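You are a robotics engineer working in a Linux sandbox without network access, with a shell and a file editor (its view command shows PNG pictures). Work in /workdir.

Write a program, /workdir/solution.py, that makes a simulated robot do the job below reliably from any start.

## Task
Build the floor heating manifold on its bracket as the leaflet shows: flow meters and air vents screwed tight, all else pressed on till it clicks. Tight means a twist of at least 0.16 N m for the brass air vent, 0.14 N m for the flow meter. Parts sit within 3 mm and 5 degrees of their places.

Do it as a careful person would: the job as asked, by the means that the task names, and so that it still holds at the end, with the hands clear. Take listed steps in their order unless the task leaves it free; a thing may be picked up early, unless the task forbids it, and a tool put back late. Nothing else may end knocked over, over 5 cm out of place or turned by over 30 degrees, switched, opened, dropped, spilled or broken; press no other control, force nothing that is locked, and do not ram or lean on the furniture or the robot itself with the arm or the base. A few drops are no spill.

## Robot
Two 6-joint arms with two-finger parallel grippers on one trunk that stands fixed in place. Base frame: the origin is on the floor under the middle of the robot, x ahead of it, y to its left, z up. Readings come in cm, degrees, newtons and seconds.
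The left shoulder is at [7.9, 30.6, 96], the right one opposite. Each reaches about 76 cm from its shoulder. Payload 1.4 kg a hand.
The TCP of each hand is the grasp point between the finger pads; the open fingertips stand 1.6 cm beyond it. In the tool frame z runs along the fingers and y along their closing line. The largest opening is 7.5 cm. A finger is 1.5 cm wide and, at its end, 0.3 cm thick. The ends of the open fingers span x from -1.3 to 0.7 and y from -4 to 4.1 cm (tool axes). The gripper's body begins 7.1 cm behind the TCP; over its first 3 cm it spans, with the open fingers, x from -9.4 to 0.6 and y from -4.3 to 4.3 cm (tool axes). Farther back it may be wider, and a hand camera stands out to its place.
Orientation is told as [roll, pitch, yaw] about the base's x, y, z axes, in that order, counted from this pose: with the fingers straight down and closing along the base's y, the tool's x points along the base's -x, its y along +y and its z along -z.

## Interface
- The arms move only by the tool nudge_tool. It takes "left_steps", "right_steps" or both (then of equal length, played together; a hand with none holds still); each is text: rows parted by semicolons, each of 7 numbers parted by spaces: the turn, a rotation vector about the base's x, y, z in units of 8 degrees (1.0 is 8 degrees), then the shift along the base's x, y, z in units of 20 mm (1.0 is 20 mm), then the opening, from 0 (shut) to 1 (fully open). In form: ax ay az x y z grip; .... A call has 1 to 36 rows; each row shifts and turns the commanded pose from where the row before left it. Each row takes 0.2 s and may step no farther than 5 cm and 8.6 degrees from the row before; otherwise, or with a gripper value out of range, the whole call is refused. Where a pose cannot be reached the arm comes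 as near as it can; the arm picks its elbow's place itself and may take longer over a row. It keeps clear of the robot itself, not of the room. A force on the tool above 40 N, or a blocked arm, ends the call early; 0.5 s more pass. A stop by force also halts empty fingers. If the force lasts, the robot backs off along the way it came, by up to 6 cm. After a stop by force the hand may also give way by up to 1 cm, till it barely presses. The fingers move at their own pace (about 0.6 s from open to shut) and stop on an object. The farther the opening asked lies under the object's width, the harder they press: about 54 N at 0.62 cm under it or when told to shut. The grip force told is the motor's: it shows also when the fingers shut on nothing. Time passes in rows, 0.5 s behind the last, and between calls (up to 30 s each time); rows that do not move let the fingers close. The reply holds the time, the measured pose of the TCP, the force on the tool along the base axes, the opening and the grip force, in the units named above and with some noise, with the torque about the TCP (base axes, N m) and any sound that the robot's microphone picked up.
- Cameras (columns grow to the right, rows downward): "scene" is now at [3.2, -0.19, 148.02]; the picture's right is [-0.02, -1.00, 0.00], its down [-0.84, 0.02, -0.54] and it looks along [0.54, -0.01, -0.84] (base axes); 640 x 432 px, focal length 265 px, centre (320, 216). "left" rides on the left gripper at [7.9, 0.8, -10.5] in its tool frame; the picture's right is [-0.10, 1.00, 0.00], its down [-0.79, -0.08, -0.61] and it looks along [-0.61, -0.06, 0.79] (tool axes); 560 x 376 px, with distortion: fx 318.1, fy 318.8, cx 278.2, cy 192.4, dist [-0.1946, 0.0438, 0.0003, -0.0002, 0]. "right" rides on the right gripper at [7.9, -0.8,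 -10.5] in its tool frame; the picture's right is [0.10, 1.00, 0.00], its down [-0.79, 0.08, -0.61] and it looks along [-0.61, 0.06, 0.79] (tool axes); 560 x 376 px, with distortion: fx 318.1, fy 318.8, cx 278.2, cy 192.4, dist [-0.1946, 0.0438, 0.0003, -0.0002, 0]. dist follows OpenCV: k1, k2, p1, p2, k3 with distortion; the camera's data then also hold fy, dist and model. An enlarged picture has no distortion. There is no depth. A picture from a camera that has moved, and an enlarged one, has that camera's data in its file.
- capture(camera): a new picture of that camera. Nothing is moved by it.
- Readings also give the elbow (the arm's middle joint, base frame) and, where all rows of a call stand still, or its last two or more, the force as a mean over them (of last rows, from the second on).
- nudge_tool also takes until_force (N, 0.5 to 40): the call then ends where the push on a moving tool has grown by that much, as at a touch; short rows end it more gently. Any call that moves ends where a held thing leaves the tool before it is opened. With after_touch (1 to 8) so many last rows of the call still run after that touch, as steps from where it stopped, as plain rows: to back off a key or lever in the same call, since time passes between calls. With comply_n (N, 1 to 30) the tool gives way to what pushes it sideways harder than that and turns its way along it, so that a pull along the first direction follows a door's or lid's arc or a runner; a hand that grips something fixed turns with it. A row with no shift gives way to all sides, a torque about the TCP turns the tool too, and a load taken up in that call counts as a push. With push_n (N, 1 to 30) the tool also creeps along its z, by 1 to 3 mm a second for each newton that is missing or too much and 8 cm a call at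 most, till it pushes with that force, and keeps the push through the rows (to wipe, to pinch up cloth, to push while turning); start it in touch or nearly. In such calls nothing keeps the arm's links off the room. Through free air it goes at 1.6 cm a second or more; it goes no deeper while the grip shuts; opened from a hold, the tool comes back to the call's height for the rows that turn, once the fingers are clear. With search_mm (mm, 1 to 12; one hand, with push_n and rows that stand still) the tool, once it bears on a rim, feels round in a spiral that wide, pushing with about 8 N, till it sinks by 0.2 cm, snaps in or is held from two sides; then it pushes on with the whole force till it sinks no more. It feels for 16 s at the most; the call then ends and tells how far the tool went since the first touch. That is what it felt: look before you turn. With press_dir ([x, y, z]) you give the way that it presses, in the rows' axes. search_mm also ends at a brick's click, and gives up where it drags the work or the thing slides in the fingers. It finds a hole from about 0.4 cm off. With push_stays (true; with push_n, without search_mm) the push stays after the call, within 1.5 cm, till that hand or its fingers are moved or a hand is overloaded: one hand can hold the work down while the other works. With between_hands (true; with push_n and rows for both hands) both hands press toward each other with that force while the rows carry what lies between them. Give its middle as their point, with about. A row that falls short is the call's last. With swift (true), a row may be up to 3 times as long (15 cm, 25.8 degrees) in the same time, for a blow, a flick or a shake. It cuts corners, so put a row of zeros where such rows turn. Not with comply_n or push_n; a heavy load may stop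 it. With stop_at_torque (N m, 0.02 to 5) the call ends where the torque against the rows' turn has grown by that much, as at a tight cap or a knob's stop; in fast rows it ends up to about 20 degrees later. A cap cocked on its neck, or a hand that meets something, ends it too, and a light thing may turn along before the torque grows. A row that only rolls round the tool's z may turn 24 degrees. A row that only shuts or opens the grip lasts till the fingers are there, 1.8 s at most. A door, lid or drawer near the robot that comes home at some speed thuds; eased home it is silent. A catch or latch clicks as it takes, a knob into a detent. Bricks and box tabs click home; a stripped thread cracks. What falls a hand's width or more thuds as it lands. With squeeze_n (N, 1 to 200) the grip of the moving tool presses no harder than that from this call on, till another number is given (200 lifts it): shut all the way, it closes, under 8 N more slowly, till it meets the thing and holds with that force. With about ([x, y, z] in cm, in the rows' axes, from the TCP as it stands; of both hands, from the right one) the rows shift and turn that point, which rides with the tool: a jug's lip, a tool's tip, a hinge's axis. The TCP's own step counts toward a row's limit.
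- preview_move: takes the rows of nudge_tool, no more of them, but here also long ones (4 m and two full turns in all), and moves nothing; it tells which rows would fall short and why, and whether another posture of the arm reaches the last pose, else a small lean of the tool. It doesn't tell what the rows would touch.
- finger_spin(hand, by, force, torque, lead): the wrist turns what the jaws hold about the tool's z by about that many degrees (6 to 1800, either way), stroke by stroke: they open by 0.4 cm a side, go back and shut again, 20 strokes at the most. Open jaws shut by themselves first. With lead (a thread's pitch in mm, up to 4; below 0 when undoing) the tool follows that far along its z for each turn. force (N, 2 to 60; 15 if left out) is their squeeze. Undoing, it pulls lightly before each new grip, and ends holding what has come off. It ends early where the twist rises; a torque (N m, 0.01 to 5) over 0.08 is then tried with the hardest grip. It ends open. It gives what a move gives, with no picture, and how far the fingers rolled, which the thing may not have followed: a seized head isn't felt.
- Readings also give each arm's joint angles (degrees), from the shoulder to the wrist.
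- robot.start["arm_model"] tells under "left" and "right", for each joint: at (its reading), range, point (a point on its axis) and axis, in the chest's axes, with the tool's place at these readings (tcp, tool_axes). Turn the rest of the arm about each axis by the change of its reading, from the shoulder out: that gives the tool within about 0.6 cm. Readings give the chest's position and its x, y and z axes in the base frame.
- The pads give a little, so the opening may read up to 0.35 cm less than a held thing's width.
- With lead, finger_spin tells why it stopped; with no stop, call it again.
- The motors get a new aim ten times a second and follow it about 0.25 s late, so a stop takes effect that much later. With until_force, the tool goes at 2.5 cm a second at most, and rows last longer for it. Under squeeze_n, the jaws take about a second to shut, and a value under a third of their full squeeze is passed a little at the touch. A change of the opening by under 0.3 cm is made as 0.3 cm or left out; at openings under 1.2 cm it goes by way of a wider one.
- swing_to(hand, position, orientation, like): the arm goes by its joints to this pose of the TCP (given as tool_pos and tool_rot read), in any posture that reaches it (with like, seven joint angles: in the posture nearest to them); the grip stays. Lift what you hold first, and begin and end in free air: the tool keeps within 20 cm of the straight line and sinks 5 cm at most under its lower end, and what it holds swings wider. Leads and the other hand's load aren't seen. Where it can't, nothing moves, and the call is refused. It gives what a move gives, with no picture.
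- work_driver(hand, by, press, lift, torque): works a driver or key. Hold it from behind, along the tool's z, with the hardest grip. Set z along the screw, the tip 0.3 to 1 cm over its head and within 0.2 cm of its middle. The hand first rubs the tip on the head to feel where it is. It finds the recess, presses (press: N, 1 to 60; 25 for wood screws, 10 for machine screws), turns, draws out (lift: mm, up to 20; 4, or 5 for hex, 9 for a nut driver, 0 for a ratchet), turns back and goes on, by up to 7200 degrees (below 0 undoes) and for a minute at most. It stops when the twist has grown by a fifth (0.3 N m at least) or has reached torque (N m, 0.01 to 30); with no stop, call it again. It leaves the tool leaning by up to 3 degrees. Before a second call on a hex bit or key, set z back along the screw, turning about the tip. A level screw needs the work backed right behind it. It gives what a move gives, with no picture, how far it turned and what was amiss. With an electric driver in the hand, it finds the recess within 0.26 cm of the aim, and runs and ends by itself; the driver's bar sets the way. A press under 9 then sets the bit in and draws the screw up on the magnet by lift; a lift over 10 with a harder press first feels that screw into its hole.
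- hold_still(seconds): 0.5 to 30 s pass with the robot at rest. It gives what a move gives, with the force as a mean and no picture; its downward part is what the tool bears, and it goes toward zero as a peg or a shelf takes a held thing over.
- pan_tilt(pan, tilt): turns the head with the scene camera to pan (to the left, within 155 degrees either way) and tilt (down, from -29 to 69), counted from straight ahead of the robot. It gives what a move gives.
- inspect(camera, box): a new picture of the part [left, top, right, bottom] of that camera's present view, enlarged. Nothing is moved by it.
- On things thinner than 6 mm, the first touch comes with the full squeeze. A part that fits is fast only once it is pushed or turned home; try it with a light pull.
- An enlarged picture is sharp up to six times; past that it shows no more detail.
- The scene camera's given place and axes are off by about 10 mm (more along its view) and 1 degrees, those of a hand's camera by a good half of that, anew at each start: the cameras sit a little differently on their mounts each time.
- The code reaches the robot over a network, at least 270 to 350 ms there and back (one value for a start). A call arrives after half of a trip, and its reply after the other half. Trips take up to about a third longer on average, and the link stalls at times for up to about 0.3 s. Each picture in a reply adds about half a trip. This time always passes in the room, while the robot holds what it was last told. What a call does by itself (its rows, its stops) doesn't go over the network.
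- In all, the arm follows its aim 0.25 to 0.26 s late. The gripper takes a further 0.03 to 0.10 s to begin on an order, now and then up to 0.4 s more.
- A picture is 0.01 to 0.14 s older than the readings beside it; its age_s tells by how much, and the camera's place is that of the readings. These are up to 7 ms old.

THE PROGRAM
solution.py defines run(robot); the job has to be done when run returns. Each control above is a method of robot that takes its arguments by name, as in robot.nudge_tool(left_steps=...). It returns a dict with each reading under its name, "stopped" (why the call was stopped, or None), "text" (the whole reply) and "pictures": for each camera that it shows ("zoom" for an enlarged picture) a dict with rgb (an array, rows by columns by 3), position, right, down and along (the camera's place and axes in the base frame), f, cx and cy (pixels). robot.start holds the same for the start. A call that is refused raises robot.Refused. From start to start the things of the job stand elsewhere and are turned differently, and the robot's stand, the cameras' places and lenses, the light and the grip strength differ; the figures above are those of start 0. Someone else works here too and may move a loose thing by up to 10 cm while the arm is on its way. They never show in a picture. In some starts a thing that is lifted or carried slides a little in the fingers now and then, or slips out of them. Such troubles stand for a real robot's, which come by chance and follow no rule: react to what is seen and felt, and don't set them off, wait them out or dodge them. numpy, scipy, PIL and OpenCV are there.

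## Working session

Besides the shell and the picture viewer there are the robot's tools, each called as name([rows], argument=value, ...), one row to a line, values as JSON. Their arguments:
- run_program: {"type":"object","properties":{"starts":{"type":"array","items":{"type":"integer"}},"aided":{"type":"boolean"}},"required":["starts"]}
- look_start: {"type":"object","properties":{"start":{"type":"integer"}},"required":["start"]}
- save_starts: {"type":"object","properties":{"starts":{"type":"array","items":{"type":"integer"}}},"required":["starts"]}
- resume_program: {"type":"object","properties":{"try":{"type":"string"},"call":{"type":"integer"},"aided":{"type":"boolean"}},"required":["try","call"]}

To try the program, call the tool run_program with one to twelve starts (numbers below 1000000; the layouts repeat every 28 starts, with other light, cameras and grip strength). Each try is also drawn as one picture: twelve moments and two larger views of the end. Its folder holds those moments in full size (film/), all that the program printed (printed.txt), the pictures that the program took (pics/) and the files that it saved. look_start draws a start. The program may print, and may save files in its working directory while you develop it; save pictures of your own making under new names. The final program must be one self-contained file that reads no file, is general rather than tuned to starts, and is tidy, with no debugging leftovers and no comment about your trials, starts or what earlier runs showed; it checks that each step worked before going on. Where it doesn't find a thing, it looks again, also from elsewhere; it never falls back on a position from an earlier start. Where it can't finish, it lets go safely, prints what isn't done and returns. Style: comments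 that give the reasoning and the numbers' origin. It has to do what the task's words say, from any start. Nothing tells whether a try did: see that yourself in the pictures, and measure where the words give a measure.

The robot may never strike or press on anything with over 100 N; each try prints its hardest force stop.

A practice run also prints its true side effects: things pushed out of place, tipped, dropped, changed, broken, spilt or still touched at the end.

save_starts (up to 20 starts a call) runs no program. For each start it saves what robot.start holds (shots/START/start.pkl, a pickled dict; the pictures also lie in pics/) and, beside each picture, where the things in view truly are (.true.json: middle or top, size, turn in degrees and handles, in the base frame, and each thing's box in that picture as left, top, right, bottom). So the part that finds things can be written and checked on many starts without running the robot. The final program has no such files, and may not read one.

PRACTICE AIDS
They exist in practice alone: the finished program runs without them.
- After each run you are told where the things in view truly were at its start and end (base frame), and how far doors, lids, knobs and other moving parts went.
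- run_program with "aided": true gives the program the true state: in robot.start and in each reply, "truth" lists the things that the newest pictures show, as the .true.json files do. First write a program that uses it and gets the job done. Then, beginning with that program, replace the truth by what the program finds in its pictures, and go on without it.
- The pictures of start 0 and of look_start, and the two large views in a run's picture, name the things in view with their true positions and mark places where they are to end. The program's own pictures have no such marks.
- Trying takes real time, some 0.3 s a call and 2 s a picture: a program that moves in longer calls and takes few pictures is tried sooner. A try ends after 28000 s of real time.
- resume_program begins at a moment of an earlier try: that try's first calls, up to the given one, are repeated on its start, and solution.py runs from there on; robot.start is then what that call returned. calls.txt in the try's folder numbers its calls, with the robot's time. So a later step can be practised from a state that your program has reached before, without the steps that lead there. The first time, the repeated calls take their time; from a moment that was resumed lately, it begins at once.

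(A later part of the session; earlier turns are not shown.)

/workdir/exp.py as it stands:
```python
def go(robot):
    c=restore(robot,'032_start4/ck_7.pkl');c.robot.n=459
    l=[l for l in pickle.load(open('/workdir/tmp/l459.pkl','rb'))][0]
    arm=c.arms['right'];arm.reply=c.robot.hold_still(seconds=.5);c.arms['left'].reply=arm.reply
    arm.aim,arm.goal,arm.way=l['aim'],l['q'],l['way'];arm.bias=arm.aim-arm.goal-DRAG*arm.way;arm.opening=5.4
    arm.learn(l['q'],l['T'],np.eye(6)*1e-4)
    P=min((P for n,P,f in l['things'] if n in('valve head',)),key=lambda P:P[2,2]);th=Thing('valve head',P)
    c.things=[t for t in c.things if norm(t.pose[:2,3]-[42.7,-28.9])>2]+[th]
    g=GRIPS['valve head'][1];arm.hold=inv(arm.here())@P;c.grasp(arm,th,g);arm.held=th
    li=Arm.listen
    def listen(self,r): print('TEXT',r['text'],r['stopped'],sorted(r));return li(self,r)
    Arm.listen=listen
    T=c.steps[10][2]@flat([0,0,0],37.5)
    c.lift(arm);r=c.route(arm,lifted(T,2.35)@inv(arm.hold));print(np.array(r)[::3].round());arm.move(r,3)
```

```bash
cd /workdir && ls && wc -l src/*.py && cat mk.sh && cat tmp/exp_full.py && cat tmp/exp_inject.py && cat devx.py
```

```text
__pycache__
c1.py
c2.py
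c3.py
c4.py
c5.py
c6.py
c7.py
cal.py
dev.py
devarm.py
devx.py
ed.py
exp.py
gl.py
he.py
kin.py
last.sh
lib.py
mk.sh
montage.py
mv.py
ov.py
pics
pk.py
ps.py
runs
sec.sh
shots
sm.sh
solution.py
src
start0
t1.py
t10.py
t11.py
t12.py
t13.py
t14.py
t15.py
t16.py
t2.py
t20.py
t21.py
t22.py
t3.py
t30.py
t31.py
t32.py
t4.py
t5.py
t6.py
t7.py
t8.py
t9.py
tmp
util.py
    85 src/00_base.py
   145 src/10_shape.py
   211 src/20_view.py
   169 src/25_models.py
   176 src/28_find.py
    61 src/30_chain.py
   216 src/40_arm.py
   136 src/45_plan.py
   145 src/50_cell.py
   187 src/55_survey.py
   328 src/60_fitter.py
   228 src/70_job.py
  2087 total
#!/bin/bash
cd /workdir; cat src/[0-8]*.py devx.py exp.py > solution.py; python -m py_compile solution.py
_do=Job.do_step
def _do_step(self,name,where,seat):
    i=[k for k,s in enumerate(self.steps) if s[2] is seat][0]
    print('=== STEP',i,name,where);t0=self.robot.t
    ok=_do(self,name,where,seat)
    print('DONE' if ok else 'FAILED',i,name,'%.0f s'%(self.robot.t-t0),tr(self,name,seat[:3,3]))
    save(self,str(i));return ok
Job.do_step=_do_step
_prep=Job.prepare
def _prepare(self): _prep(self);save(self,'prep')
Job.prepare=_prepare
def go(robot):
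    c=Job(Proxy(robot));left=c.build();say('LEFT',[s[:2] for s in left],'t',c.robot.t)
RNG=[None];ARMED=[False]
_travel=Cell.travel
def _travel2(self,arm,goal,rest=3):
    if ARMED[0] and arm.held:
        ARMED[0]=False;emulate_drop(self,arm,goal,RNG[0],RNG[0].choice([0,15,30]))
    _travel(self,arm,goal,rest)
Cell.travel=_travel2
_survey=Surveyor.survey
def _survey2(self,wanted=None):
    _survey(self,wanted)
    if wanted:
        print('   TRUTH',wanted,[(t['centre'],t['tilt']) for t in self.robot.truth if NAMES.get(t['name'])==wanted],'KNOWN',[(t.middle(),round(lean_of(t.pose))) for t in self.named(wanted) if not t.level],'missing',[n for n in KIT if self.missing(n)])
Surveyor.survey=_survey2
def go(robot):
    c=Job(Proxy(robot));c.prepare();RNG[0]=rng=np.random.default_rng(int(abs(c.things[-1].pose[0,3])*1000))
    for i in (0,1,2,5,7,10,11,13,14):
        name=c.steps[i][0];ARMED[0]=i>1 or rng.random()<.5
        # the fallen one is to be used: hide its like
        spare=[t for t in c.named(name) if t.level][1:]
        kit=KIT[name];KIT[name]=(kit[0]-len(spare),kit[1])
        for t in spare: t.name='spare'
        ok=c.do_step(*c.steps[i])
        for t in spare: t.name=name
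        KIT[name]=kit
        if not ok and i<2: break
        if not ok: KIT[name]=(kit[0]-1,kit[1])
    say('END',c.robot.t)
import pickle,time,os,sys,json
np.set_printoptions(precision=2,suppress=True,linewidth=200)
NAMES={'red flow bar':'red bar','blue return bar':'blue bar','flow meter':'flow meter','red locking collar':'collar','brass air vent':'air vent','white valve head':'valve head','red thermometer':'red thermometer','blue thermometer':'blue thermometer'}
def said(t): return [l for l in t.split('\n') if l and not l.startswith(('left','right','chest','head','time','stops so'))]
class Proxy:
    def __init__(s,robot,n=0): s.rb=robot;s.n=n;s.start=robot.start;s.Refused=robot.Refused;s.truth=[];s.t=0
    def __getattr__(s,k):
        if k.startswith('__') or k=='rb': raise AttributeError(k)
        def f(**kw):
            s.n+=1;r=getattr(s.rb,k)(**kw)
            if 'truth' in r and k in('capture','inspect'): s.truth=r['truth']
            s.t=r.get('time',s.t)
            if k=='nudge_tool' and said(r['text']): print('   [%d] SAID'%s.n,said(r['text']))
            return r
        return f
    def __getstate__(s): return dict(n=s.n,t=s.t,truth=[])
LOG=open('log.txt','a',buffering=1) if os.path.basename(os.getcwd())!='workdir' or __name__!='lib' else None
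_print=print
def print(*w,**k): _print(*w,**k,file=LOG)
def say(*w): print(*w);_print(*w)
def _note(self,*w): print('[%d %.0f]'%(self.robot.n,self.robot.t),*[round(float(x),2) if isinstance(x,(float,np.floating)) else x for x in w])
Cell.note=_note
def _ns():
    import types;m=types.ModuleType('devns');m.__dict__.update(globals());sys.modules['devns']=m
    for v in list(globals().values()):
        if isinstance(v,type) and v.__module__ in('<run_path>','devns','__main__'): v.__module__='devns'
class _P(pickle.Pickler):
    def persistent_id(s,o):
        if isinstance(o,np.ndarray) and o.nbytes>100000:
            import hashlib;k='blob_%s.npy'%hashlib.md5(np.ascontiguousarray(o).tobytes()).hexdigest()[:12]
            if not os.path.exists(k): np.save(k,o.astype(np.float16) if o.dtype==np.float32 else o)
            return k
def save(c,tag):
    for s in getattr(c,'first_shots',None) or (): s.colours=s.grain=s.fresh=s.view.rgb=None
    _ns();_P(open('ck_%s.pkl'%tag,'wb')).dump(c);print('CHECKPOINT',tag,c.robot.n)
def restore(robot,path):
    _ns();u=pickle.Unpickler.__new__(_U);u.__init__(open('/workdir/runs/'+path,'rb'));u.dir=os.path.dirname('/workdir/runs/'+path)
    c=u.load();c.robot.__dict__.update(rb=robot,start=robot.start,Refused=robot.Refused);return c
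class _U(pickle.Unpickler):
    def persistent_load(s,k):
        a=np.load(s.dir+'/'+k);return a.astype(np.float32) if a.dtype==np.float16 else a
def show(a,tag):
    r=a.reply;k=a.side;T=a.here()
    print('[%d %.0f]'%(a.robot.n,r['time']),tag,'err',gap(T,a.pose_at(a.goal)),'p',T[:3,3],'F',a.force(),r[k+'_torque'],r[k+'_gripper_width'],r[k+'_finger_force'])
def truth(c,name,near=None):
    ts=[t for t in c.robot.truth if NAMES.get(t['name'])==name]
    if near is not None: ts=sorted(ts,key=lambda t:norm(np.array(t['centre'])-near))[:1]
    print('   TRUTH',name,*['%s yaw %s tilt %s z %s;'%(t['centre'],t['yaw'],t['tilt'],t['foot_top_z']) for t in ts])
def hzoom(c,arm,P,k=3):
    v=arm.robot.start['pictures'][arm.side] if 0 else None
    p=carry(inv(arm.here()@arm.mount),P);u,w=278+300*p[0]/p[2],192+300*p[1]/p[2];a,b=280/k,188/k
    u=np.clip(u,a,560-a);w=np.clip(w,b,376-b)
    return c.robot.inspect(camera=arm.side,box=[int(u-a),int(w-b),int(u+a),int(w+b)])
def up(T,h): return nudged(T,[0,0,h,0,0,0])
def err(a,goal,tag=''):
    T=a.here();print('[%d %.0f]'%(a.robot.n,a.reply['time']),tag,'off',gap(T,goal),'F',a.force(),a.reply[a.side+'_torque'],a.width(),'bias',a.bias)

LOOKS=[]
_see=Cell.see_hand
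def _see_hand(self,arm,view,q,give=0.0):
    r=_see(self,arm,view,q,give)
    LOOKS.append(dict(call=self.robot.n,side=arm.side,q=q,way=arm.way.copy(),aim=arm.aim.copy(),trail=list(getattr(arm,'trail',[]))[-6:],load=arm.load,give=give,seen=r,T=arm.pose_at(q),mount=arm.mount,width=arm.width(),
        held=arm.held and (arm.held.name,arm.hold.copy()),force=arm.force(),things=[(t.name,t.pose.copy(),t.fixed) for t in self.things if t is not arm.held],truth=self.robot.truth))
    return r
Cell.see_hand=_see_hand
_send=Arm.send
def _send2(self,aims,rest=0,**o):
    try: _send(self,aims,rest,**o)
    finally: self.trail=(getattr(self,'trail',[])+[self.joints()])[-8:]
Arm.send=_send2
def dump(): pickle.dump(LOOKS,open('looks.pkl','wb'))
def tr(c,name,near):
    ts=sorted([t for t in c.robot.truth if NAMES.get(t['name'])==name],key=lambda t:norm(np.array(t['centre'])-near))[:1]
    return ' '.join('%s t%s z%s'%(t['centre'][:2],t['tilt'],t['foot_top_z'][0]) for t in ts)
class Seq:
    def __init__(s,v): s.v=list(v)
    def __truediv__(s,o): return s.v.pop(0)/o
def emulate_drop(c,arm,goal,rng,tumble=None):
    """lets go early in the travel, the hand tipped a little so that the part tumbles"""
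    path=c.route(arm,goal);k=min(int(rng.integers(3,9)),len(path)-2);path=path[:k+2]
    tumble=rng.choice([0,15,30,45]) if tumble is None else tumble
    if arm.held.shape.large(): tumble=min(tumble,15)
    ax=unit(np.r_[rng.normal(size=2),0])
    for sgn in (1,-1,0):
        try:
            p2=[arm.within_reach(nudged(lifted(arm.pose_at(q),1.0*abs(sgn)*min(i/k,1)),np.r_[0,0,0,sgn*tumble*ax*min(i/k,1)])) for i,q in enumerate(path)]
            if sgn==0 or all(c.clearance(arm,arm.pose_at(q))>0.3 for q in p2[1:]): break
        except Trouble: pass
    w=min(arm.width()+2,7.5);name=arm.held.name
    aims=[q+arm.bias for q in p2]
    n=0;T=arm.chain.forward(arm.aim);ops=[]
    for i,a in enumerate(aims):
        st=gap(arm.chain.forward(a),T);T=arm.chain.forward(a);ops+=[0 if i<k-1 else w]*(int(max(norm(st[:3])/4.9,norm(st[3:])/8.5))+1)
    print('EMULATED DROP',name,'from',(arm.pose_at(p2[k])@arm.hold)[:3,3],'tumble',sgn*tumble)
    arm.opening=Seq(ops+[w]*9);arm.goal=p2[-1]
    try: arm.send(aims,rest=3)
    except Trouble as t: print('   (',t,')')
    arm.load=0.0;arm.opening=w
    arm.hand(0,arm.squeeze)
    raise Trouble('%s arm stopped: the held thing left the tool (emulated)'%arm.side)
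def run(robot):
    try: go(robot)
    finally: dump()
```

```bash
cd /workdir && cat src/70_job.py
```

```text
# ---------------------------------------------------------------- the job

# The parts that the leaflet shows in one picture may be mounted in any order: if one kind cannot be got at, the
# other is done first, which makes room.
STAGES = (('blue bar', 'red bar'), ('flow meter', 'air vent'), ('collar',), ('valve head',), ('red thermometer', 'blue thermometer'))
ROUNDS, TRIES = 3, 3                            # for each stage, and for each step within a round


def steps(bracket):
    """The leaflet's steps in their order, as (part, its place in words, its seat)."""
    blue, red = (bracket @ pose(RAILS[colour]) for colour in ('blue', 'red'))
    ports = list(zip(('left', 'middle', 'right'), PORTS))
    bars = (('red', red), ('blue', blue))
    return ([('blue bar', 'front rail', blue), ('red bar', 'rear rail', red)]
            + [('flow meter', word + ' socket', red @ pose([0, y, BODY + 0.1])) for word, y in ports]
            + [('air vent', word + ' bar', bar @ pose([0, VENT_PORT, BODY + 0.1])) for word, bar in bars]
            + [('collar', word + ' meter', red @ pose([0, y, BODY + 1.3])) for word, y in ports]
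            + [('valve head', word + ' boss', blue @ pose([0, y, BODY + 0.45])) for word, y in ports]
            + [(word + ' thermometer', word + ' bar', bar @ pose([0, POCKET, BODY + 0.1])) for word, bar in bars])


class Job(Fitter):
    """Builds the manifold step by step; a step that goes wrong is tried again from a fresh look at the table."""

    def prepare(self):
        for arm in self.arms.values():
            self.calibrate_mount(arm)
            self.park(arm)
        bracket = self.find_bracket()
        self.steps, self.mishap = steps(bracket), None
        for arm in self.arms.values():
            self.make_way_for(arm)
            self.calibrate(arm, bracket)
        self.survey()

    def bring(self, plan, seat):
        """Takes a part and sets it loosely into this place. Gives the seat, turned the way the part is held: as
        seen and as felt."""
        arm, thing, fitting = plan.arm, plan.thing, FITTINGS[plan.thing.name]
        self.take(plan)
        turned, arm.heard = regripped(seat, plan), ''
        if thing.stands_in(seat) and (thing.pose - seat)[2, 3] < fitting.throat:
            felt = self.felt(arm, turned)
        else:
            self.lift(arm)
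            self.travel(arm, lifted(turned, fitting.clear + 1.2) @ inv(arm.hold))
            if fitting.clear > fitting.rim + 0.2:
                self.align(arm, turned, fitting.clear + 0.5)
            felt = self.enter(arm, turned)
        thing.pose, thing.aloft = lifted(seat, fitting.loose), False
        return turned, felt

    def stopovers(self, name, seat):
        """Free holes in which such a part can stand while it changes hands."""
        kin = [other for other in FITTINGS if FITTINGS[other] == FITTINGS[name] and not SHAPES[name].large()]
        return [place for part, _, place in self.steps if part in kin and place is not seat
                and all(norm(thing.pose[:3, 3] - place[:3, 3]) > 1 for thing in self.things)]

    def relay(self, name, seat, least):
        """Where one arm cannot well reach both a part and its seat, the part is first put within the other's reach."""
        legs = []
        for place in self.stopovers(name, seat):
            first = self.plan(self.named(name), place)
            second = first and self.plan([Thing(name, lifted(place, FITTINGS[name].loose))], seat)
            if second and min(first.merit, second.merit) > least:
                legs.append((min(first.merit, second.merit), first, place))
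        if legs:
            _, first, place = max(legs, key=lambda leg: leg[0])
            self.bring(first, place)
            self.release(first.arm, opening_for(first.grip.width))
        return bool(legs)

    def lays(self, thing, seat):
        """Poses in which the part could be laid down, the most promising first, each with its promise: a bar on its
        rest, another part well within the bare table near the robot, from where it can be brought to its seat."""
        others = [other for other in self.things if other is not thing and not other.shape.slab]
        if thing.shape.large():
            # Upright is best. On its side it is best far from the bracket, with its bosses turned toward the robot.
            lays = [((0.1 + 0.001 * abs(turn) if lean else 1) + 0.005 * x,
                     rest.pose @ flat([x, 0, RIBS + BODY / 2], turn) @ pose(R=rot([0, lean, 0])) @ pose(-BODY / 2 * UP))
                    for rest, lean, x in product(self.named('rest'), FALLEN[thing.name][1], (4, 0, -4)) for turn in {0, lean / 5}]
            return sorted((lay for lay in lays if room(carry(lay[1], thing.shape.hull()), others) > 1.5), key=lambda lay: -lay[0])
        spots = {np.argmax(np.minimum(self.leeway, 6) - 0.25 * np.linalg.norm(self.bare - [41, y, TABLE], axis=1))
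                 for y in range(-36, 37, 12)}
        ways = [(arm, grip, *self.settings(arm, grip, [thing], seat)) for arm in self.arms.values() for grip in GRIPS[thing.name]]
        lays = []
        for spot, lean, heading in product(self.bare[list(spots)], FALLEN[thing.name][1], range(0, 360, 30)):
            T = flat(spot, heading) @ pose(R=rot([0, lean, 0])) @ pose(-thing.shape.middle())
            T = lifted(T, TABLE - carry(T, thing.shape.hull())[:, 2].min())
            if room(carry(T, thing.shape.hull()), self.obstacles(thing)[1:]) > 1.5:
                onward = [np.minimum(comforts(arm, T, grip, 2.5, self.obstacles(thing), tilts, [0])[:, 0], sets.max(1)).max()
                          for arm, grip, tilts, sets in ways if len(tilts)]
                # Short ways count more: the part is carried low and not near the table's edges.
                lays.append(((0.1 + min(max(onward, default=0), 0.5)) * np.exp(-norm(spot - thing.middle()) / 40), T))
        return sorted(lays, key=lambda lay: -lay[0])

    def turning(self, thing, seat):
        """The best way to pick up a fallen part and lay it down anew, as (plan, its new pose); None if there is none."""
        picks, best, tilts = [], None, np.arange(-180, 180, 5)
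        for arm, grip in product(self.arms.values(), FALLEN[thing.name][0]):
            # Across its axis a part can be gripped from all round, from end to end only in one way.
            around = np.arange(-180, 180, 15) if lean_of(grip.frame) < 1 else np.zeros(1, int)
            takes = np.minimum(comforts(arm, thing.pose, grip, 2.5, self.obstacles(), tilts, around), 0.6)
            picks += [(arm, grip, around, tilts[takes.any(1)], takes[takes.any(1)])] if takes.any() else []
        for promise, T in self.lays(thing, seat) if picks else ():
            if best and best[0].merit > 0.5 * promise:
                break
            for arm, grip, around, tilts, takes in picks:
                # A bar keeps its heading in the hand; a turned part is spun so that the closing line is level.
                sides = around if thing.shape.large() else around[around % 180 == 0]
                puts = comforts(arm, T, grip, 2.5, self.obstacles(thing), tilts, sides, looking=False)
                if thing.shape.large():
                    takes = puts = np.minimum(takes, puts)
                both = np.minimum(takes.max(1), puts.max(1)) * promise
                k = both.argmax()
                if both[k] > (best[0].merit if best else 0):
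                    best = Plan(both[k], arm, thing, grip, tilts[k], around[takes[k].argmax()], sides[puts[k].argmax()], None), T
        return best

    def turn_over(self, things, seat):
        """The hand must come at a part in the same way when it takes it and when it sets it. If the part lies so
        that this cannot be, it is laid down in a better way."""
        for thing in things:
            turning = thing.name in FALLEN and self.turning(thing, seat)
            if turning:
                self.take(turning[0])
                self.put(turning[0].arm, regripped(turning[1], turning[0]))
                return True
        return False

    def choose(self, name, seat):
        """The way to bring a part to this seat; one that stands there already comes first."""
        things = [thing for thing in self.named(name) if thing.stands_in(seat)] or self.named(name)
        if not things:
            raise Trouble('no %s is in sight' % name)
        plan = self.plan(things, seat)
        for _ in range(3):
            if plan and (plan.merit > 0.15 or things[0].stands_in(seat)):
                break
            if not (self.relay(name, seat, plan.merit + 0.1 if plan else -1)
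                    or self.turn_over([thing for thing in things if not (plan and thing.level)], seat)):
                break
            plan = self.plan(things, seat)
        if not plan:
            raise Trouble('no hand can bring the %s to its place' % name)
        return plan

    def mount(self, name, seat):
        arm, thing = None, next((thing for thing in self.named(name) if thing.caught and thing.stands_in(seat)), None)
        if not thing:
            plan = self.choose(name, seat)
            arm, thing = plan.arm, plan.thing
            turned, felt = self.bring(plan, seat)
            if name in THREADED:
                self.start_thread(arm, turned, felt, plan.end_azimuth - plan.set_azimuth)
            else:
                self.press(arm, felt)
            self.release(arm, opening_for(plan.grip.width))
        if name in THREADED:
            arm = self.screw(thing, seat, arm)
        thing.pose = seat
        self.inspect(arm, thing)
        thing.fixed = True

    def free_hands(self):
        """Sets back what a hand still holds, unless it stands in its hole, and takes both hands clear."""
        for arm in self.arms.values():
            with suppress(Trouble):
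                if arm.held:
                    arm.hand(0, arm.squeeze)    # this tells if the fingers are empty
                    if arm.held.aloft:
                        self.put(arm, arm.held.pose)
            with suppress(Trouble):
                if arm.opening < 1 or self.clearance(arm, arm.here()) < 1:
                    self.release(arm, opening_for(arm.width()) if arm.opening < 1 else arm.opening)
            with suppress(Trouble):
                self.park(arm)

    def recover(self, name, seat):
        """After a mishap the part may be anywhere, also in its hole or a neighbouring one."""
        self.things = [thing for thing in self.things if thing.name != name or thing.fixed or thing.caught or thing.level]
        for place in [seat] + self.stopovers(name, seat):
            if self.missing(name) and not any(thing.stands_in(place) and thing.name == name for thing in self.things):
                thing = self.occupant(name, place, {0.0, FITTINGS[name].loose, FITTINGS[name].rim})
                self.things += [thing] if thing else []
        self.survey(wanted=name)

    def do_step(self, name, where, seat):
        """Mounts one part, looking at the table anew after each mishap. Tells whether it is in its place."""
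        for _ in range(TRIES):
            try:
                if self.mishap:
                    self.recover(*self.mishap)
                self.mishap = None
                self.mount(name, seat)
                return True
            except Trouble as trouble:
                print('%s, %s: %s' % (name, where, trouble))
                self.mishap = self.mishap or (name, seat)
                self.free_hands()
        return False

    def build(self):
        """Does the stages in their order, up to the first that cannot be finished. Gives the steps that are left."""
        try:
            self.prepare()
        except Trouble as trouble:
            print(trouble)
            self.free_hands()
            return steps(np.eye(4))
        left = self.steps
        for stage in STAGES:
            for name in stage * ROUNDS:
                for step in [step for step in left if step[0] == name]:
                    if not self.do_step(*step):
                        break
                    left = [other for other in left if other is not step]
            if any(step[0] in stage for step in left):
                break
        self.free_hands()
        return left


def run(robot):
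    left = Job(robot).build()
    print('Not done: ' + '; '.join('%s (%s)' % step[:2] for step in left) if left else 'The manifold is built.')
```

```bash
cd /workdir && cat src/00_base.py src/10_shape.py src/20_view.py
```

```text
from collections import namedtuple
from contextlib import suppress
from functools import cache
from itertools import product

import cv2
import numpy as np
from scipy.spatial import ConvexHull, cKDTree
from scipy.spatial.transform import Rotation

UP = np.array([0.0, 0.0, 1.0])
FINGERS_DOWN = np.diag([-1.0, 1.0, -1.0])       # the tool's axes at roll = pitch = yaw = 0


# ---------------------------------------------------------------- poses (4 x 4, cm and degrees)

def rot(vector):
    """The rotation by a rotation vector in degrees."""
    return cv2.Rodrigues(np.radians(np.asarray(vector, float)))[0]


def rotvec(R):
    return np.degrees(Rotation.from_matrix(R).as_rotvec())


def pose(position=(0, 0, 0), R=None):
    T = np.eye(4)
    T[:3, 3] = position
    if R is not None:
        T[:3, :3] = R
    return T


def flat(position, yaw=0.0):
    return pose(position, rot([0, 0, yaw]))


def inv(T):
    return pose(-T[:3, :3].T @ T[:3, 3], T[:3, :3].T)


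def carry(T, points):
    return np.asarray(points, float) @ T[:3, :3].T + T[:3, 3]


def nudged(T, step, about=None):
    """T turned by step[3:] about a point (its own origin if none is given) and shifted by step[:3]."""
    about = T[:3, 3] if about is None else np.asarray(about, float)
    R = rot(step[3:])
    return pose(about - R @ about + step[:3], R) @ T


def lifted(T, height):
    return pose(height * UP) @ T


def gap(goal, T):
    """The step for nudged() that takes T to goal."""
    return np.r_[goal[:3, 3] - T[:3, 3], rotvec(goal[:3, :3] @ T[:3, :3].T)]


def norm(v):
    return float(np.linalg.norm(v))


def unit(v):
    return np.asarray(v, float) / np.linalg.norm(v, axis=-1, keepdims=True)


def yaw_of(T):
    return float(np.degrees(np.arctan2(T[1, 0], T[0, 0])))


def lean_of(T):
    return float(np.degrees(np.arccos(np.clip(T[2, 2], -1, 1))))


def wrap(angle):
    return (angle + 180.0) % 360.0 - 180.0


def attitude(azimuth, tilt):
    """Tool axes with a level closing line, the fingers raised by tilt from straight down toward azimuth."""
    return rot([0, 0, azimuth]) @ rot([0, -tilt, 0]) @ FINGERS_DOWN


# ---------------------------------------------------------------- shapes: visible edges and solid bodies

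class Shape:
    """Edges and coloured spots to look for in pictures, and convex solids that hide them and block the hand."""

    def __init__(self):
        self.lines, self.rings, self.cones, self.rods = [], [], [], []
        self.solids, self.corners, self.spots = [], [], {}
        self.slab = 0                           # so many of its first solids are slabs on which other things may lie

    def solid(self, corners):
        corners = np.asarray(corners, float)
        self.corners.append(corners)
        self.solids.append(np.unique(ConvexHull(corners).equations.round(7), axis=0))

    def outline(self, corners, closed=True):
        corners = np.asarray(corners, float)
        ends = np.roll(corners, -1, axis=0)
        self.lines += list(zip(corners, ends))[:len(corners) - (not closed)]

    def box(self, xs, ys, zs, edges='top sides bottom'):
        level = [[(xs[i], ys[j], z) for i, j in ((0, 0), (0, 1), (1, 1), (1, 0))] for z in zs]
        self.solid(level[0] + level[1])
        if 'bottom' in edges:
            self.outline(level[0])
        if 'top' in edges:
            self.outline(level[1])
        if 'sides' in edges:
            self.lines += [(np.array(a, float), np.array(b, float)) for a, b in zip(*level)]

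    def beam(self, size, radius, ys):
        """A square beam along y that stands on z = 0, with its long edges rounded."""
        inner, section = size / 2 - radius, []
        for quarter, (x, z) in enumerate(((1, 1), (-1, 1), (-1, -1), (1, -1))):
            self.rods.append((x * inner, size / 2 + z * inner, radius, ys))
            section += [(x * inner + radius * np.cos(a), size / 2 + z * inner + radius * np.sin(a))
                        for a in (quarter + np.arange(4) / 3) * np.pi / 2]
        self.solid([(x, y, z) for x, z in section for y in ys])

    def ring(self, radius, z, at=(0, 0)):
        self.rings.append((at[0], at[1], z, radius))

    def paint(self, colour, point, normal=UP):
        self.spots.setdefault(colour, []).append(np.r_[point, normal])

    def paint_round(self, colour, radius, z, normal, at=(0, 0)):
        """Spots all round; normal is given as (outward, upward)."""
        for a in np.arange(12) * np.pi / 6:
            out = np.array([np.cos(a), np.sin(a), 0])
            self.paint(colour, np.r_[at, z] + radius * out, normal[0] * out + normal[1] * UP)

    def lathe(self, profile, at=(0, 0), rings=None):
        """A turned body from (radius, z) pairs; rings names the pairs that show as edges (all if None)."""
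        turn = np.arange(20) * np.pi / 10
        out = np.c_[np.cos(turn), np.sin(turn)]
        for i, (r, z) in enumerate(profile):
            if rings is None or i in rings:
                self.ring(r, z, at)
        for (r0, z0), (r1, z1) in zip(profile, profile[1:]):
            if z1 > z0:
                self.cones.append((at[0], at[1], z0, r0, z1, r1))
                self.solid([(*(at + r * way), z) for r, z in ((r0, z0), (r1, z1)) for way in out])
                if r0 != r1:                    # upright planes round a chamfer keep distance() true beside it
                    self.solids[-1] = np.vstack([self.solids[-1], np.c_[out, 0 * turn, -out @ at - max(r0, r1)]])

    def edges(self, eye, step):
        """Points along all edges as seen from eye, with their tangents and the number of their curve."""
        lines, curves = list(self.lines), []
        for x, y, z0, r0, z1, r1 in self.cones:
            slope = (r1 - r0) / (z1 - z0)
            cosine = (r0 + slope * (eye[2] - z0)) / max(np.hypot(eye[0] - x, eye[1] - y), 1e-6)
            if abs(cosine) < 1 and z1 - z0 > 0.25:
                for side in (-1, 1):
                    a = np.arctan2(eye[1] - y, eye[0] - x) + side * np.arccos(cosine)
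                    lines.append([np.array([x + r * np.cos(a), y + r * np.sin(a), z])
                                  for r, z in ((r0, z0), (r1, z1))])
        for (x, z, r, ys), side in product(self.rods, (-1, 1)):
            a = np.arctan2(eye[2] - z, eye[0] - x) + side * np.arccos(r / max(np.hypot(eye[0] - x, eye[2] - z), r))
            lines.append([np.array([x + r * np.cos(a), y, z + r * np.sin(a)]) for y in ys])
        for a, b in lines:
            n = max(2, int(norm(b - a) / step))
            share = (np.arange(n)[:, None] + 0.5) / n
            curves.append((a + share * (b - a), np.tile(unit(b - a), (n, 1))))
        for x, y, z, r in self.rings:
            n = max(10, int(2 * np.pi * r / step))
            a = np.arctan2(y - eye[1], x - eye[0]) + (np.arange(n) + 0.5) * 2 * np.pi / n
            curves.append((np.c_[x + r * np.cos(a), y + r * np.sin(a), np.full(n, z)],
                           np.c_[-np.sin(a), np.cos(a), np.zeros(n)]))
        return (np.vstack([c[0] for c in curves]), np.vstack([c[1] for c in curves]),
                np.concatenate([np.full(len(c[0]), i) for i, c in enumerate(curves)]))

    def hides(self, points, eye, grow=-0.02):
        """Which points lie behind a solid, seen from eye (all in this shape's frame)."""
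        hidden = np.zeros(len(points), bool)
        rays = eye - points
        lengths = np.einsum('ij,ij->i', rays, rays)
        for planes, corners in zip(self.solids, self.corners):
            middle = corners.mean(0)
            share = np.clip(np.einsum('ij,ij->i', middle - points, rays) / lengths, 0, 1)
            reach = np.linalg.norm(corners - middle, axis=1).max() + 2 * abs(grow)
            near = ~hidden & (np.linalg.norm(points + share[:, None] * rays - middle, axis=1) < reach)
            if near.any():
                outside = points[near] @ planes[:, :3].T + planes[:, 3] - grow
                rate = rays[near] @ planes[:, :3].T
                cut = -outside / np.where(np.abs(rate) < 1e-9, 1e-9, rate)
                enter = np.where(rate <= -1e-9, cut, 0).max(1)
                leave = np.where(rate > -1e-9, cut, 1).min(1)
                hidden[near] = leave > enter
        return hidden

    @cache
    def bounds(self):
        points = np.vstack(self.corners)
        return points.min(0), points.max(0)

    def middle(self, T=np.eye(4)):
        return carry(T, np.mean(self.bounds(), axis=0))

    def size(self):
        return np.ptp(self.bounds(), axis=0).max()

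    def large(self):
        return self.size() > 10

    def colour(self):
        return next(iter(self.spots))

    def heart(self):
        """The middle of its main colour."""
        return np.mean(self.spots[self.colour()], axis=0)[:3]

    @cache
    def hull(self):
        """Points on the solids, a centimetre or less apart along their outer edges."""
        points = np.vstack(self.corners)
        outer = points[ConvexHull(points).vertices]
        if not self.large():
            return outer
        return np.vstack([np.linspace(p, p * [1, 0, 1], 16) for p in outer] + [points[::3]])

    def distance(self, points):
        """About how far each point lies outside the solids (negative within)."""
        return np.min([(points @ planes[:, :3].T + planes[:, 3]).max(1) for planes in self.solids], axis=0)


# ---------------------------------------------------------------- pictures, and fitting shapes to them

class View:
    """One picture with its lens; read is the camera's pose as the robot tells it."""

    def __init__(self, picture):
        self.rgb = np.asarray(picture['rgb'])
        self.height, self.width = self.rgb.shape[:2]
        axes = np.array([picture['right'], picture['down'], picture['along']], float).T
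        self.read = pose(picture['position'], Rotation.from_matrix(axes).as_matrix())
        self.focal = np.array([picture['f'], picture.get('fy', picture['f'])], float)
        # The told centre counts from the picture's corner, pixel indices from the first pixel's middle.
        self.centre = np.array([picture['cx'], picture['cy']], float) - 0.5
        self.dist = np.array(picture['dist'], float) if 'dist' in picture else None
        self.smooth = cv2.GaussianBlur(self.rgb.astype(np.float32), (0, 0), 0.8)

    def project(self, points):
        """Pixels of points given in the camera's frame."""
        xy = points[..., :2] / np.maximum(points[..., 2:], 0.1)
        if self.dist is not None:
            k1, k2, p1, p2, k3 = self.dist
            x, y = xy[..., 0], xy[..., 1]
            r2 = x * x + y * y
            k = 1 + r2 * (k1 + r2 * (k2 + r2 * k3))
            xy = np.stack([x * k + 2 * p1 * x * y + p2 * (r2 + 2 * x * x),
                           y * k + p1 * (r2 + 2 * y * y) + 2 * p2 * x * y], -1)
        return xy * self.focal + self.centre

    def rays(self, pixels):
        """Directions in the camera's frame through these pixels."""
        xy = (np.asarray(pixels, float).reshape(-1, 2) - self.centre) / self.focal
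        if self.dist is not None:
            xy = cv2.undistortPoints(xy[:, None], np.eye(3), self.dist)[:, 0]
        return np.c_[xy, np.ones(len(xy))]

    def box_round(self, point, width):
        """The part of the picture that is about so many cm wide round a point in the camera's frame."""
        whole = np.array([self.width, self.height])
        size = whole * min(width * self.focal[0] / point[2] / self.width, 1)
        corner = np.clip(self.project(point) - size / 2, 0, whole - size)
        return [int(v) for v in (*corner, *(corner + size))]

    def grain(self, blur):
        """At each pixel the direction of the edge there (cosine and sine of twice its angle), faded where weak."""
        image = cv2.GaussianBlur(self.smooth, (0, 0), blur)
        level = image.mean(2, keepdims=True) + 25
        gx, gy = (cv2.Sobel(image, cv2.CV_32F, *d, scale=0.125) / level for d in ((1, 0), (0, 1)))
        power = (gx * gx + gy * gy).sum(2) + (0.06 / blur) ** 2
        return np.dstack([(gx * gx - gy * gy).sum(2) / power, 2 * (gx * gy).sum(2) / power]).astype(np.float32)

    def inside(self, pixels, margin=2):
        return np.all((pixels > margin) & (pixels < np.array([self.width, self.height]) - 1 - margin), axis=-1)

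    def sample(self, image, pixels):
        pixels = np.asarray(pixels, np.float32)
        return cv2.remap(image, pixels[..., 0], pixels[..., 1], cv2.INTER_LINEAR,
                         borderMode=cv2.BORDER_REPLICATE)


class Trace:
    """The edge points of one shape that a view can see."""

    def __init__(self, view, shape, in_camera, covers=(), spacing=4.0):
        """in_camera is the shape's pose in the camera's frame; covers holds (shape, such a pose, margin)."""
        self.view = view
        eye = inv(in_camera)[:3, 3]
        middle = np.vstack(shape.corners).mean(0)
        points, tangents, curve = shape.edges(eye, spacing * norm(eye - middle) / view.focal[0])
        seen = carry(in_camera, points)
        keep = (seen[:, 2] > 2) & view.inside(view.project(seen), 3)
        keep[keep] = ~shape.hides(points[keep], eye)
        for cover, cover_pose, margin in covers:
            back = inv(cover_pose)
            keep[keep] = ~cover.hides(carry(back, seen[keep]), back[:3, 3], margin)
        self.points, self.tangents, self.curve = points[keep], tangents[keep], curve[keep]
        # Where edges crowd together, as on circles seen from the side, they share one vote.
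        pixels = self.pixels(in_camera)
        self.votes = 1 / cKDTree(pixels).query_ball_point(pixels, 0.7 * spacing, return_length=True)

    def __len__(self):
        return len(self.points)

    def pixels(self, in_camera):
        return self.view.project(carry(in_camera, self.points))

    def normals(self, in_camera):
        along = self.view.project(carry(in_camera, self.points + 0.01 * self.tangents)) - self.pixels(in_camera)
        return unit(along[:, ::-1] * [1, -1] + 1e-12)

    def snap(self, in_camera, reach):
        """For each point the nearest clear edge across its curve: pixel, normal and a weight from 0 to 1."""
        pixels, normals = self.pixels(in_camera), self.normals(in_camera)
        offsets = np.arange(-reach - 1.5, reach + 1.6, 0.5)
        across = pixels[:, None] + offsets[None, :, None] * normals[:, None]
        along = normals[:, None, ::-1] * [1, -1]
        colour = sum(self.view.sample(self.view.smooth, across + s * along) for s in (-1.3, 0, 1.3)) / 3
        # Neighbours on one curve share their evidence, which lifts faint edges out of the grain.
        shared = colour.copy()
        close = (np.diff(self.curve) == 0) & (np.linalg.norm(np.diff(pixels, axis=0), axis=1) < 8)
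        both = np.r_[False, close] & np.r_[close, False]
        shared[both] = (np.roll(colour, 1, 0)[both] + 2 * colour[both] + np.roll(colour, -1, 0)[both]) / 4
        # Contrast relative to brightness, so that dark and bright edges count alike.
        slope = (shared[:, 2:] - shared[:, :-2]) / (shared[:, 1:-1].mean(2, keepdims=True) + 25)
        strength = np.linalg.norm(slope, axis=2)
        offsets = offsets[2:-2]
        left, middle, right = strength[:, :-2], strength[:, 1:-1], strength[:, 2:]
        merit = np.where((middle >= left) & (middle > right), middle / (middle + 0.08), 0)
        best = np.argmax(merit * np.exp(-0.7 * (offsets / reach) ** 2), axis=1)
        rows = np.arange(len(best))
        a, b, c = left[rows, best], middle[rows, best], right[rows, best]
        shift = offsets[best] + 0.5 * np.clip(0.5 * (a - c) / np.minimum(a - 2 * b + c, -1e-9), -0.5, 0.5)
        weight = np.where(merit[rows, best] > 0, b * b / (b * b + 0.035 ** 2), 0)
        return pixels + shift[:, None] * normals, normals, weight


class Sight:
    """A shape expected in a view; place(x) gives its pose in the camera's frame for the unknowns x."""

    def __init__(self, view, shape, place, covers=()):
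        self.view, self.shape, self.place, self.covers = view, shape, place, covers

    def trace(self, x, spacing=4.0):
        covers = self.covers(x) if callable(self.covers) else self.covers
        return Trace(self.view, self.shape, self.place(x), covers, spacing)

    def slopes(self, trace, x, sigma):
        """The trace's pixels, and how they move for one sigma of each unknown."""
        pixels = trace.pixels(self.place(x))
        moved = [trace.pixels(self.place(x + 1e-3 * step)) for step in np.diag(sigma)]
        return pixels, (np.stack(moved, -1) - pixels[..., None]) / 1e-3


class Fit:
    """The unknowns x (zero give or take sigma) that lay the sights' edges on those of the pictures."""

    def __init__(self, sights, sigma, search=True):
        self.sights, self.sigma = sights, np.asarray(sigma, float)
        starts, reach = self.search() if search else ([np.zeros(len(sigma))], 5.0)
        tried = [self.refine(x, [reach, 0.7 * reach, 0.5 * reach]) for x in starts] if len(starts) > 1 else []
        x = max(tried, key=lambda t: t[1] - 0.004 * norm(t[0] / self.sigma) ** 2)[0] if tried else starts[0]
        reaches = [r for r in (reach, 0.7 * reach) if r > 4 and not tried] + [4, 3, 2.5, 2, 2]
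        self.x, self.support, self.count, self.cov = self.refine(x, reaches)

    def search(self, span=2.6, budget=40000):
        """Scores a grid over the prior, finest where the edges move most; gives its best distinct peaks."""
        zero = np.zeros(len(self.sigma))
        traces = [(sight, sight.trace(zero)) for sight in self.sights]
        thin = max(1, sum(trace.votes.sum() for _, trace in traces) / 160)
        terms = []
        for sight, trace in traces:
            if len(trace):
                pixels, slopes = sight.slopes(trace, zero, self.sigma)
                some = np.unique(np.cumsum(trace.votes) // thin, return_index=True)[1]
                terms.append((sight.view, pixels[some], slopes[some], trace.normals(sight.place(zero))[some]))
        if not terms:
            return [zero], 5.0
        across = np.vstack([np.einsum('ni,nik->nk', normals, slopes) for _, _, slopes, normals in terms])
        power, axes = np.linalg.eigh(across.T @ across / len(across))
        swing, pitch = np.sqrt(np.maximum(power, 1e-9)), 1.5
        while np.prod(2 * np.floor(span * swing / pitch + 0.5) + 1) > budget:
            pitch *= 1.1
        ticks = [np.arange(-n, n + 1) * pitch / s for s, n in zip(swing, np.floor(span * swing / pitch + 0.5))]
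        grid = np.stack(np.meshgrid(*ticks, indexing='ij'), -1).reshape(-1, len(swing))
        grid = grid[np.linalg.norm(grid, axis=1) < span + 1.0]
        units = (grid @ axes.T).astype(np.float32)
        score = np.zeros(len(grid))
        for view, pixels, slopes, normals in terms:
            field = view.grain(max(1.0, 0.8 * pitch))
            nx, ny = normals.T
            along = np.c_[nx * nx - ny * ny, 2 * nx * ny].astype(np.float32).ravel()
            for i in range(0, len(grid), 8000):
                at = (units[i:i + 8000] @ slopes.reshape(-1, len(swing)).T.astype(np.float32)
                      + pixels.ravel().astype(np.float32)).reshape(-1, len(pixels), 2)
                score[i:i + 8000] += cv2.remap(field, at, None, cv2.INTER_NEAREST).reshape(len(at), -1) @ along
        score = score / len(across) - 0.003 * (grid ** 2).sum(1)
        starts, best = [], score.max()
        while len(starts) < 4 and score.max() >= best - 0.3 * abs(best):
            k = np.argmax(score)
            starts.append(units[k] * self.sigma)
            score[np.linalg.norm((grid - grid[k]) * swing, axis=1) < 2.2 * pitch] = -np.inf
        return starts, max(5.0, 2.2 * pitch)

    def refine(self, x, reaches):
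        """Gauss-Newton on snapped edges; also gives the share of the edges found, their number and x's covariance."""
        x = np.array(x, float)
        for turn, reach in enumerate(reaches):
            if turn % 3 == 0:
                traces = [(sight, sight.trace(x)) for sight in self.sights]
            rows, misses, weights, votes, noise = [np.zeros((0, len(x)))], [[]], [[]], [[]], [[]]
            for sight, trace in traces:
                if len(trace):
                    in_camera = sight.place(x)
                    found, normals, weight = trace.snap(in_camera, reach)
                    pixels, slopes = sight.slopes(trace, x, self.sigma)
                    rows.append(np.einsum('ni,nik->nk', normals, slopes))
                    misses.append(np.einsum('ni,ni->n', normals, found - pixels))
                    weights.append(weight * trace.votes)
                    votes.append(trace.votes)
                    # The models are good to about 0.3 mm, which is more pixels the closer the view.
                    noise.append(np.hypot(0.8, 0.03 * sight.view.focal[0] / carry(in_camera, trace.points)[:, 2]))
            rows, misses, weights, votes, noise = np.vstack(rows), *map(np.concatenate, (misses, weights, votes, noise))
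            step = np.zeros(len(x))
            for _ in range(3):
                trust = weights / (1 + ((misses - rows @ step) / (0.5 * reach)) ** 2) ** 2 / noise ** 2
                information = rows.T @ (rows * trust[:, None]) + np.eye(len(x))
                step = np.linalg.solve(information, rows.T @ (trust * misses) - x / self.sigma)
            x = x + step * self.sigma
        hits = weights * np.exp(-0.5 * ((misses - rows @ step) / np.maximum(1.0, 0.4 * noise)) ** 2)
        return x, hits.sum() / max(votes.sum(), 1), len(hits), np.linalg.inv(information) * np.outer(self.sigma, self.sigma)
```

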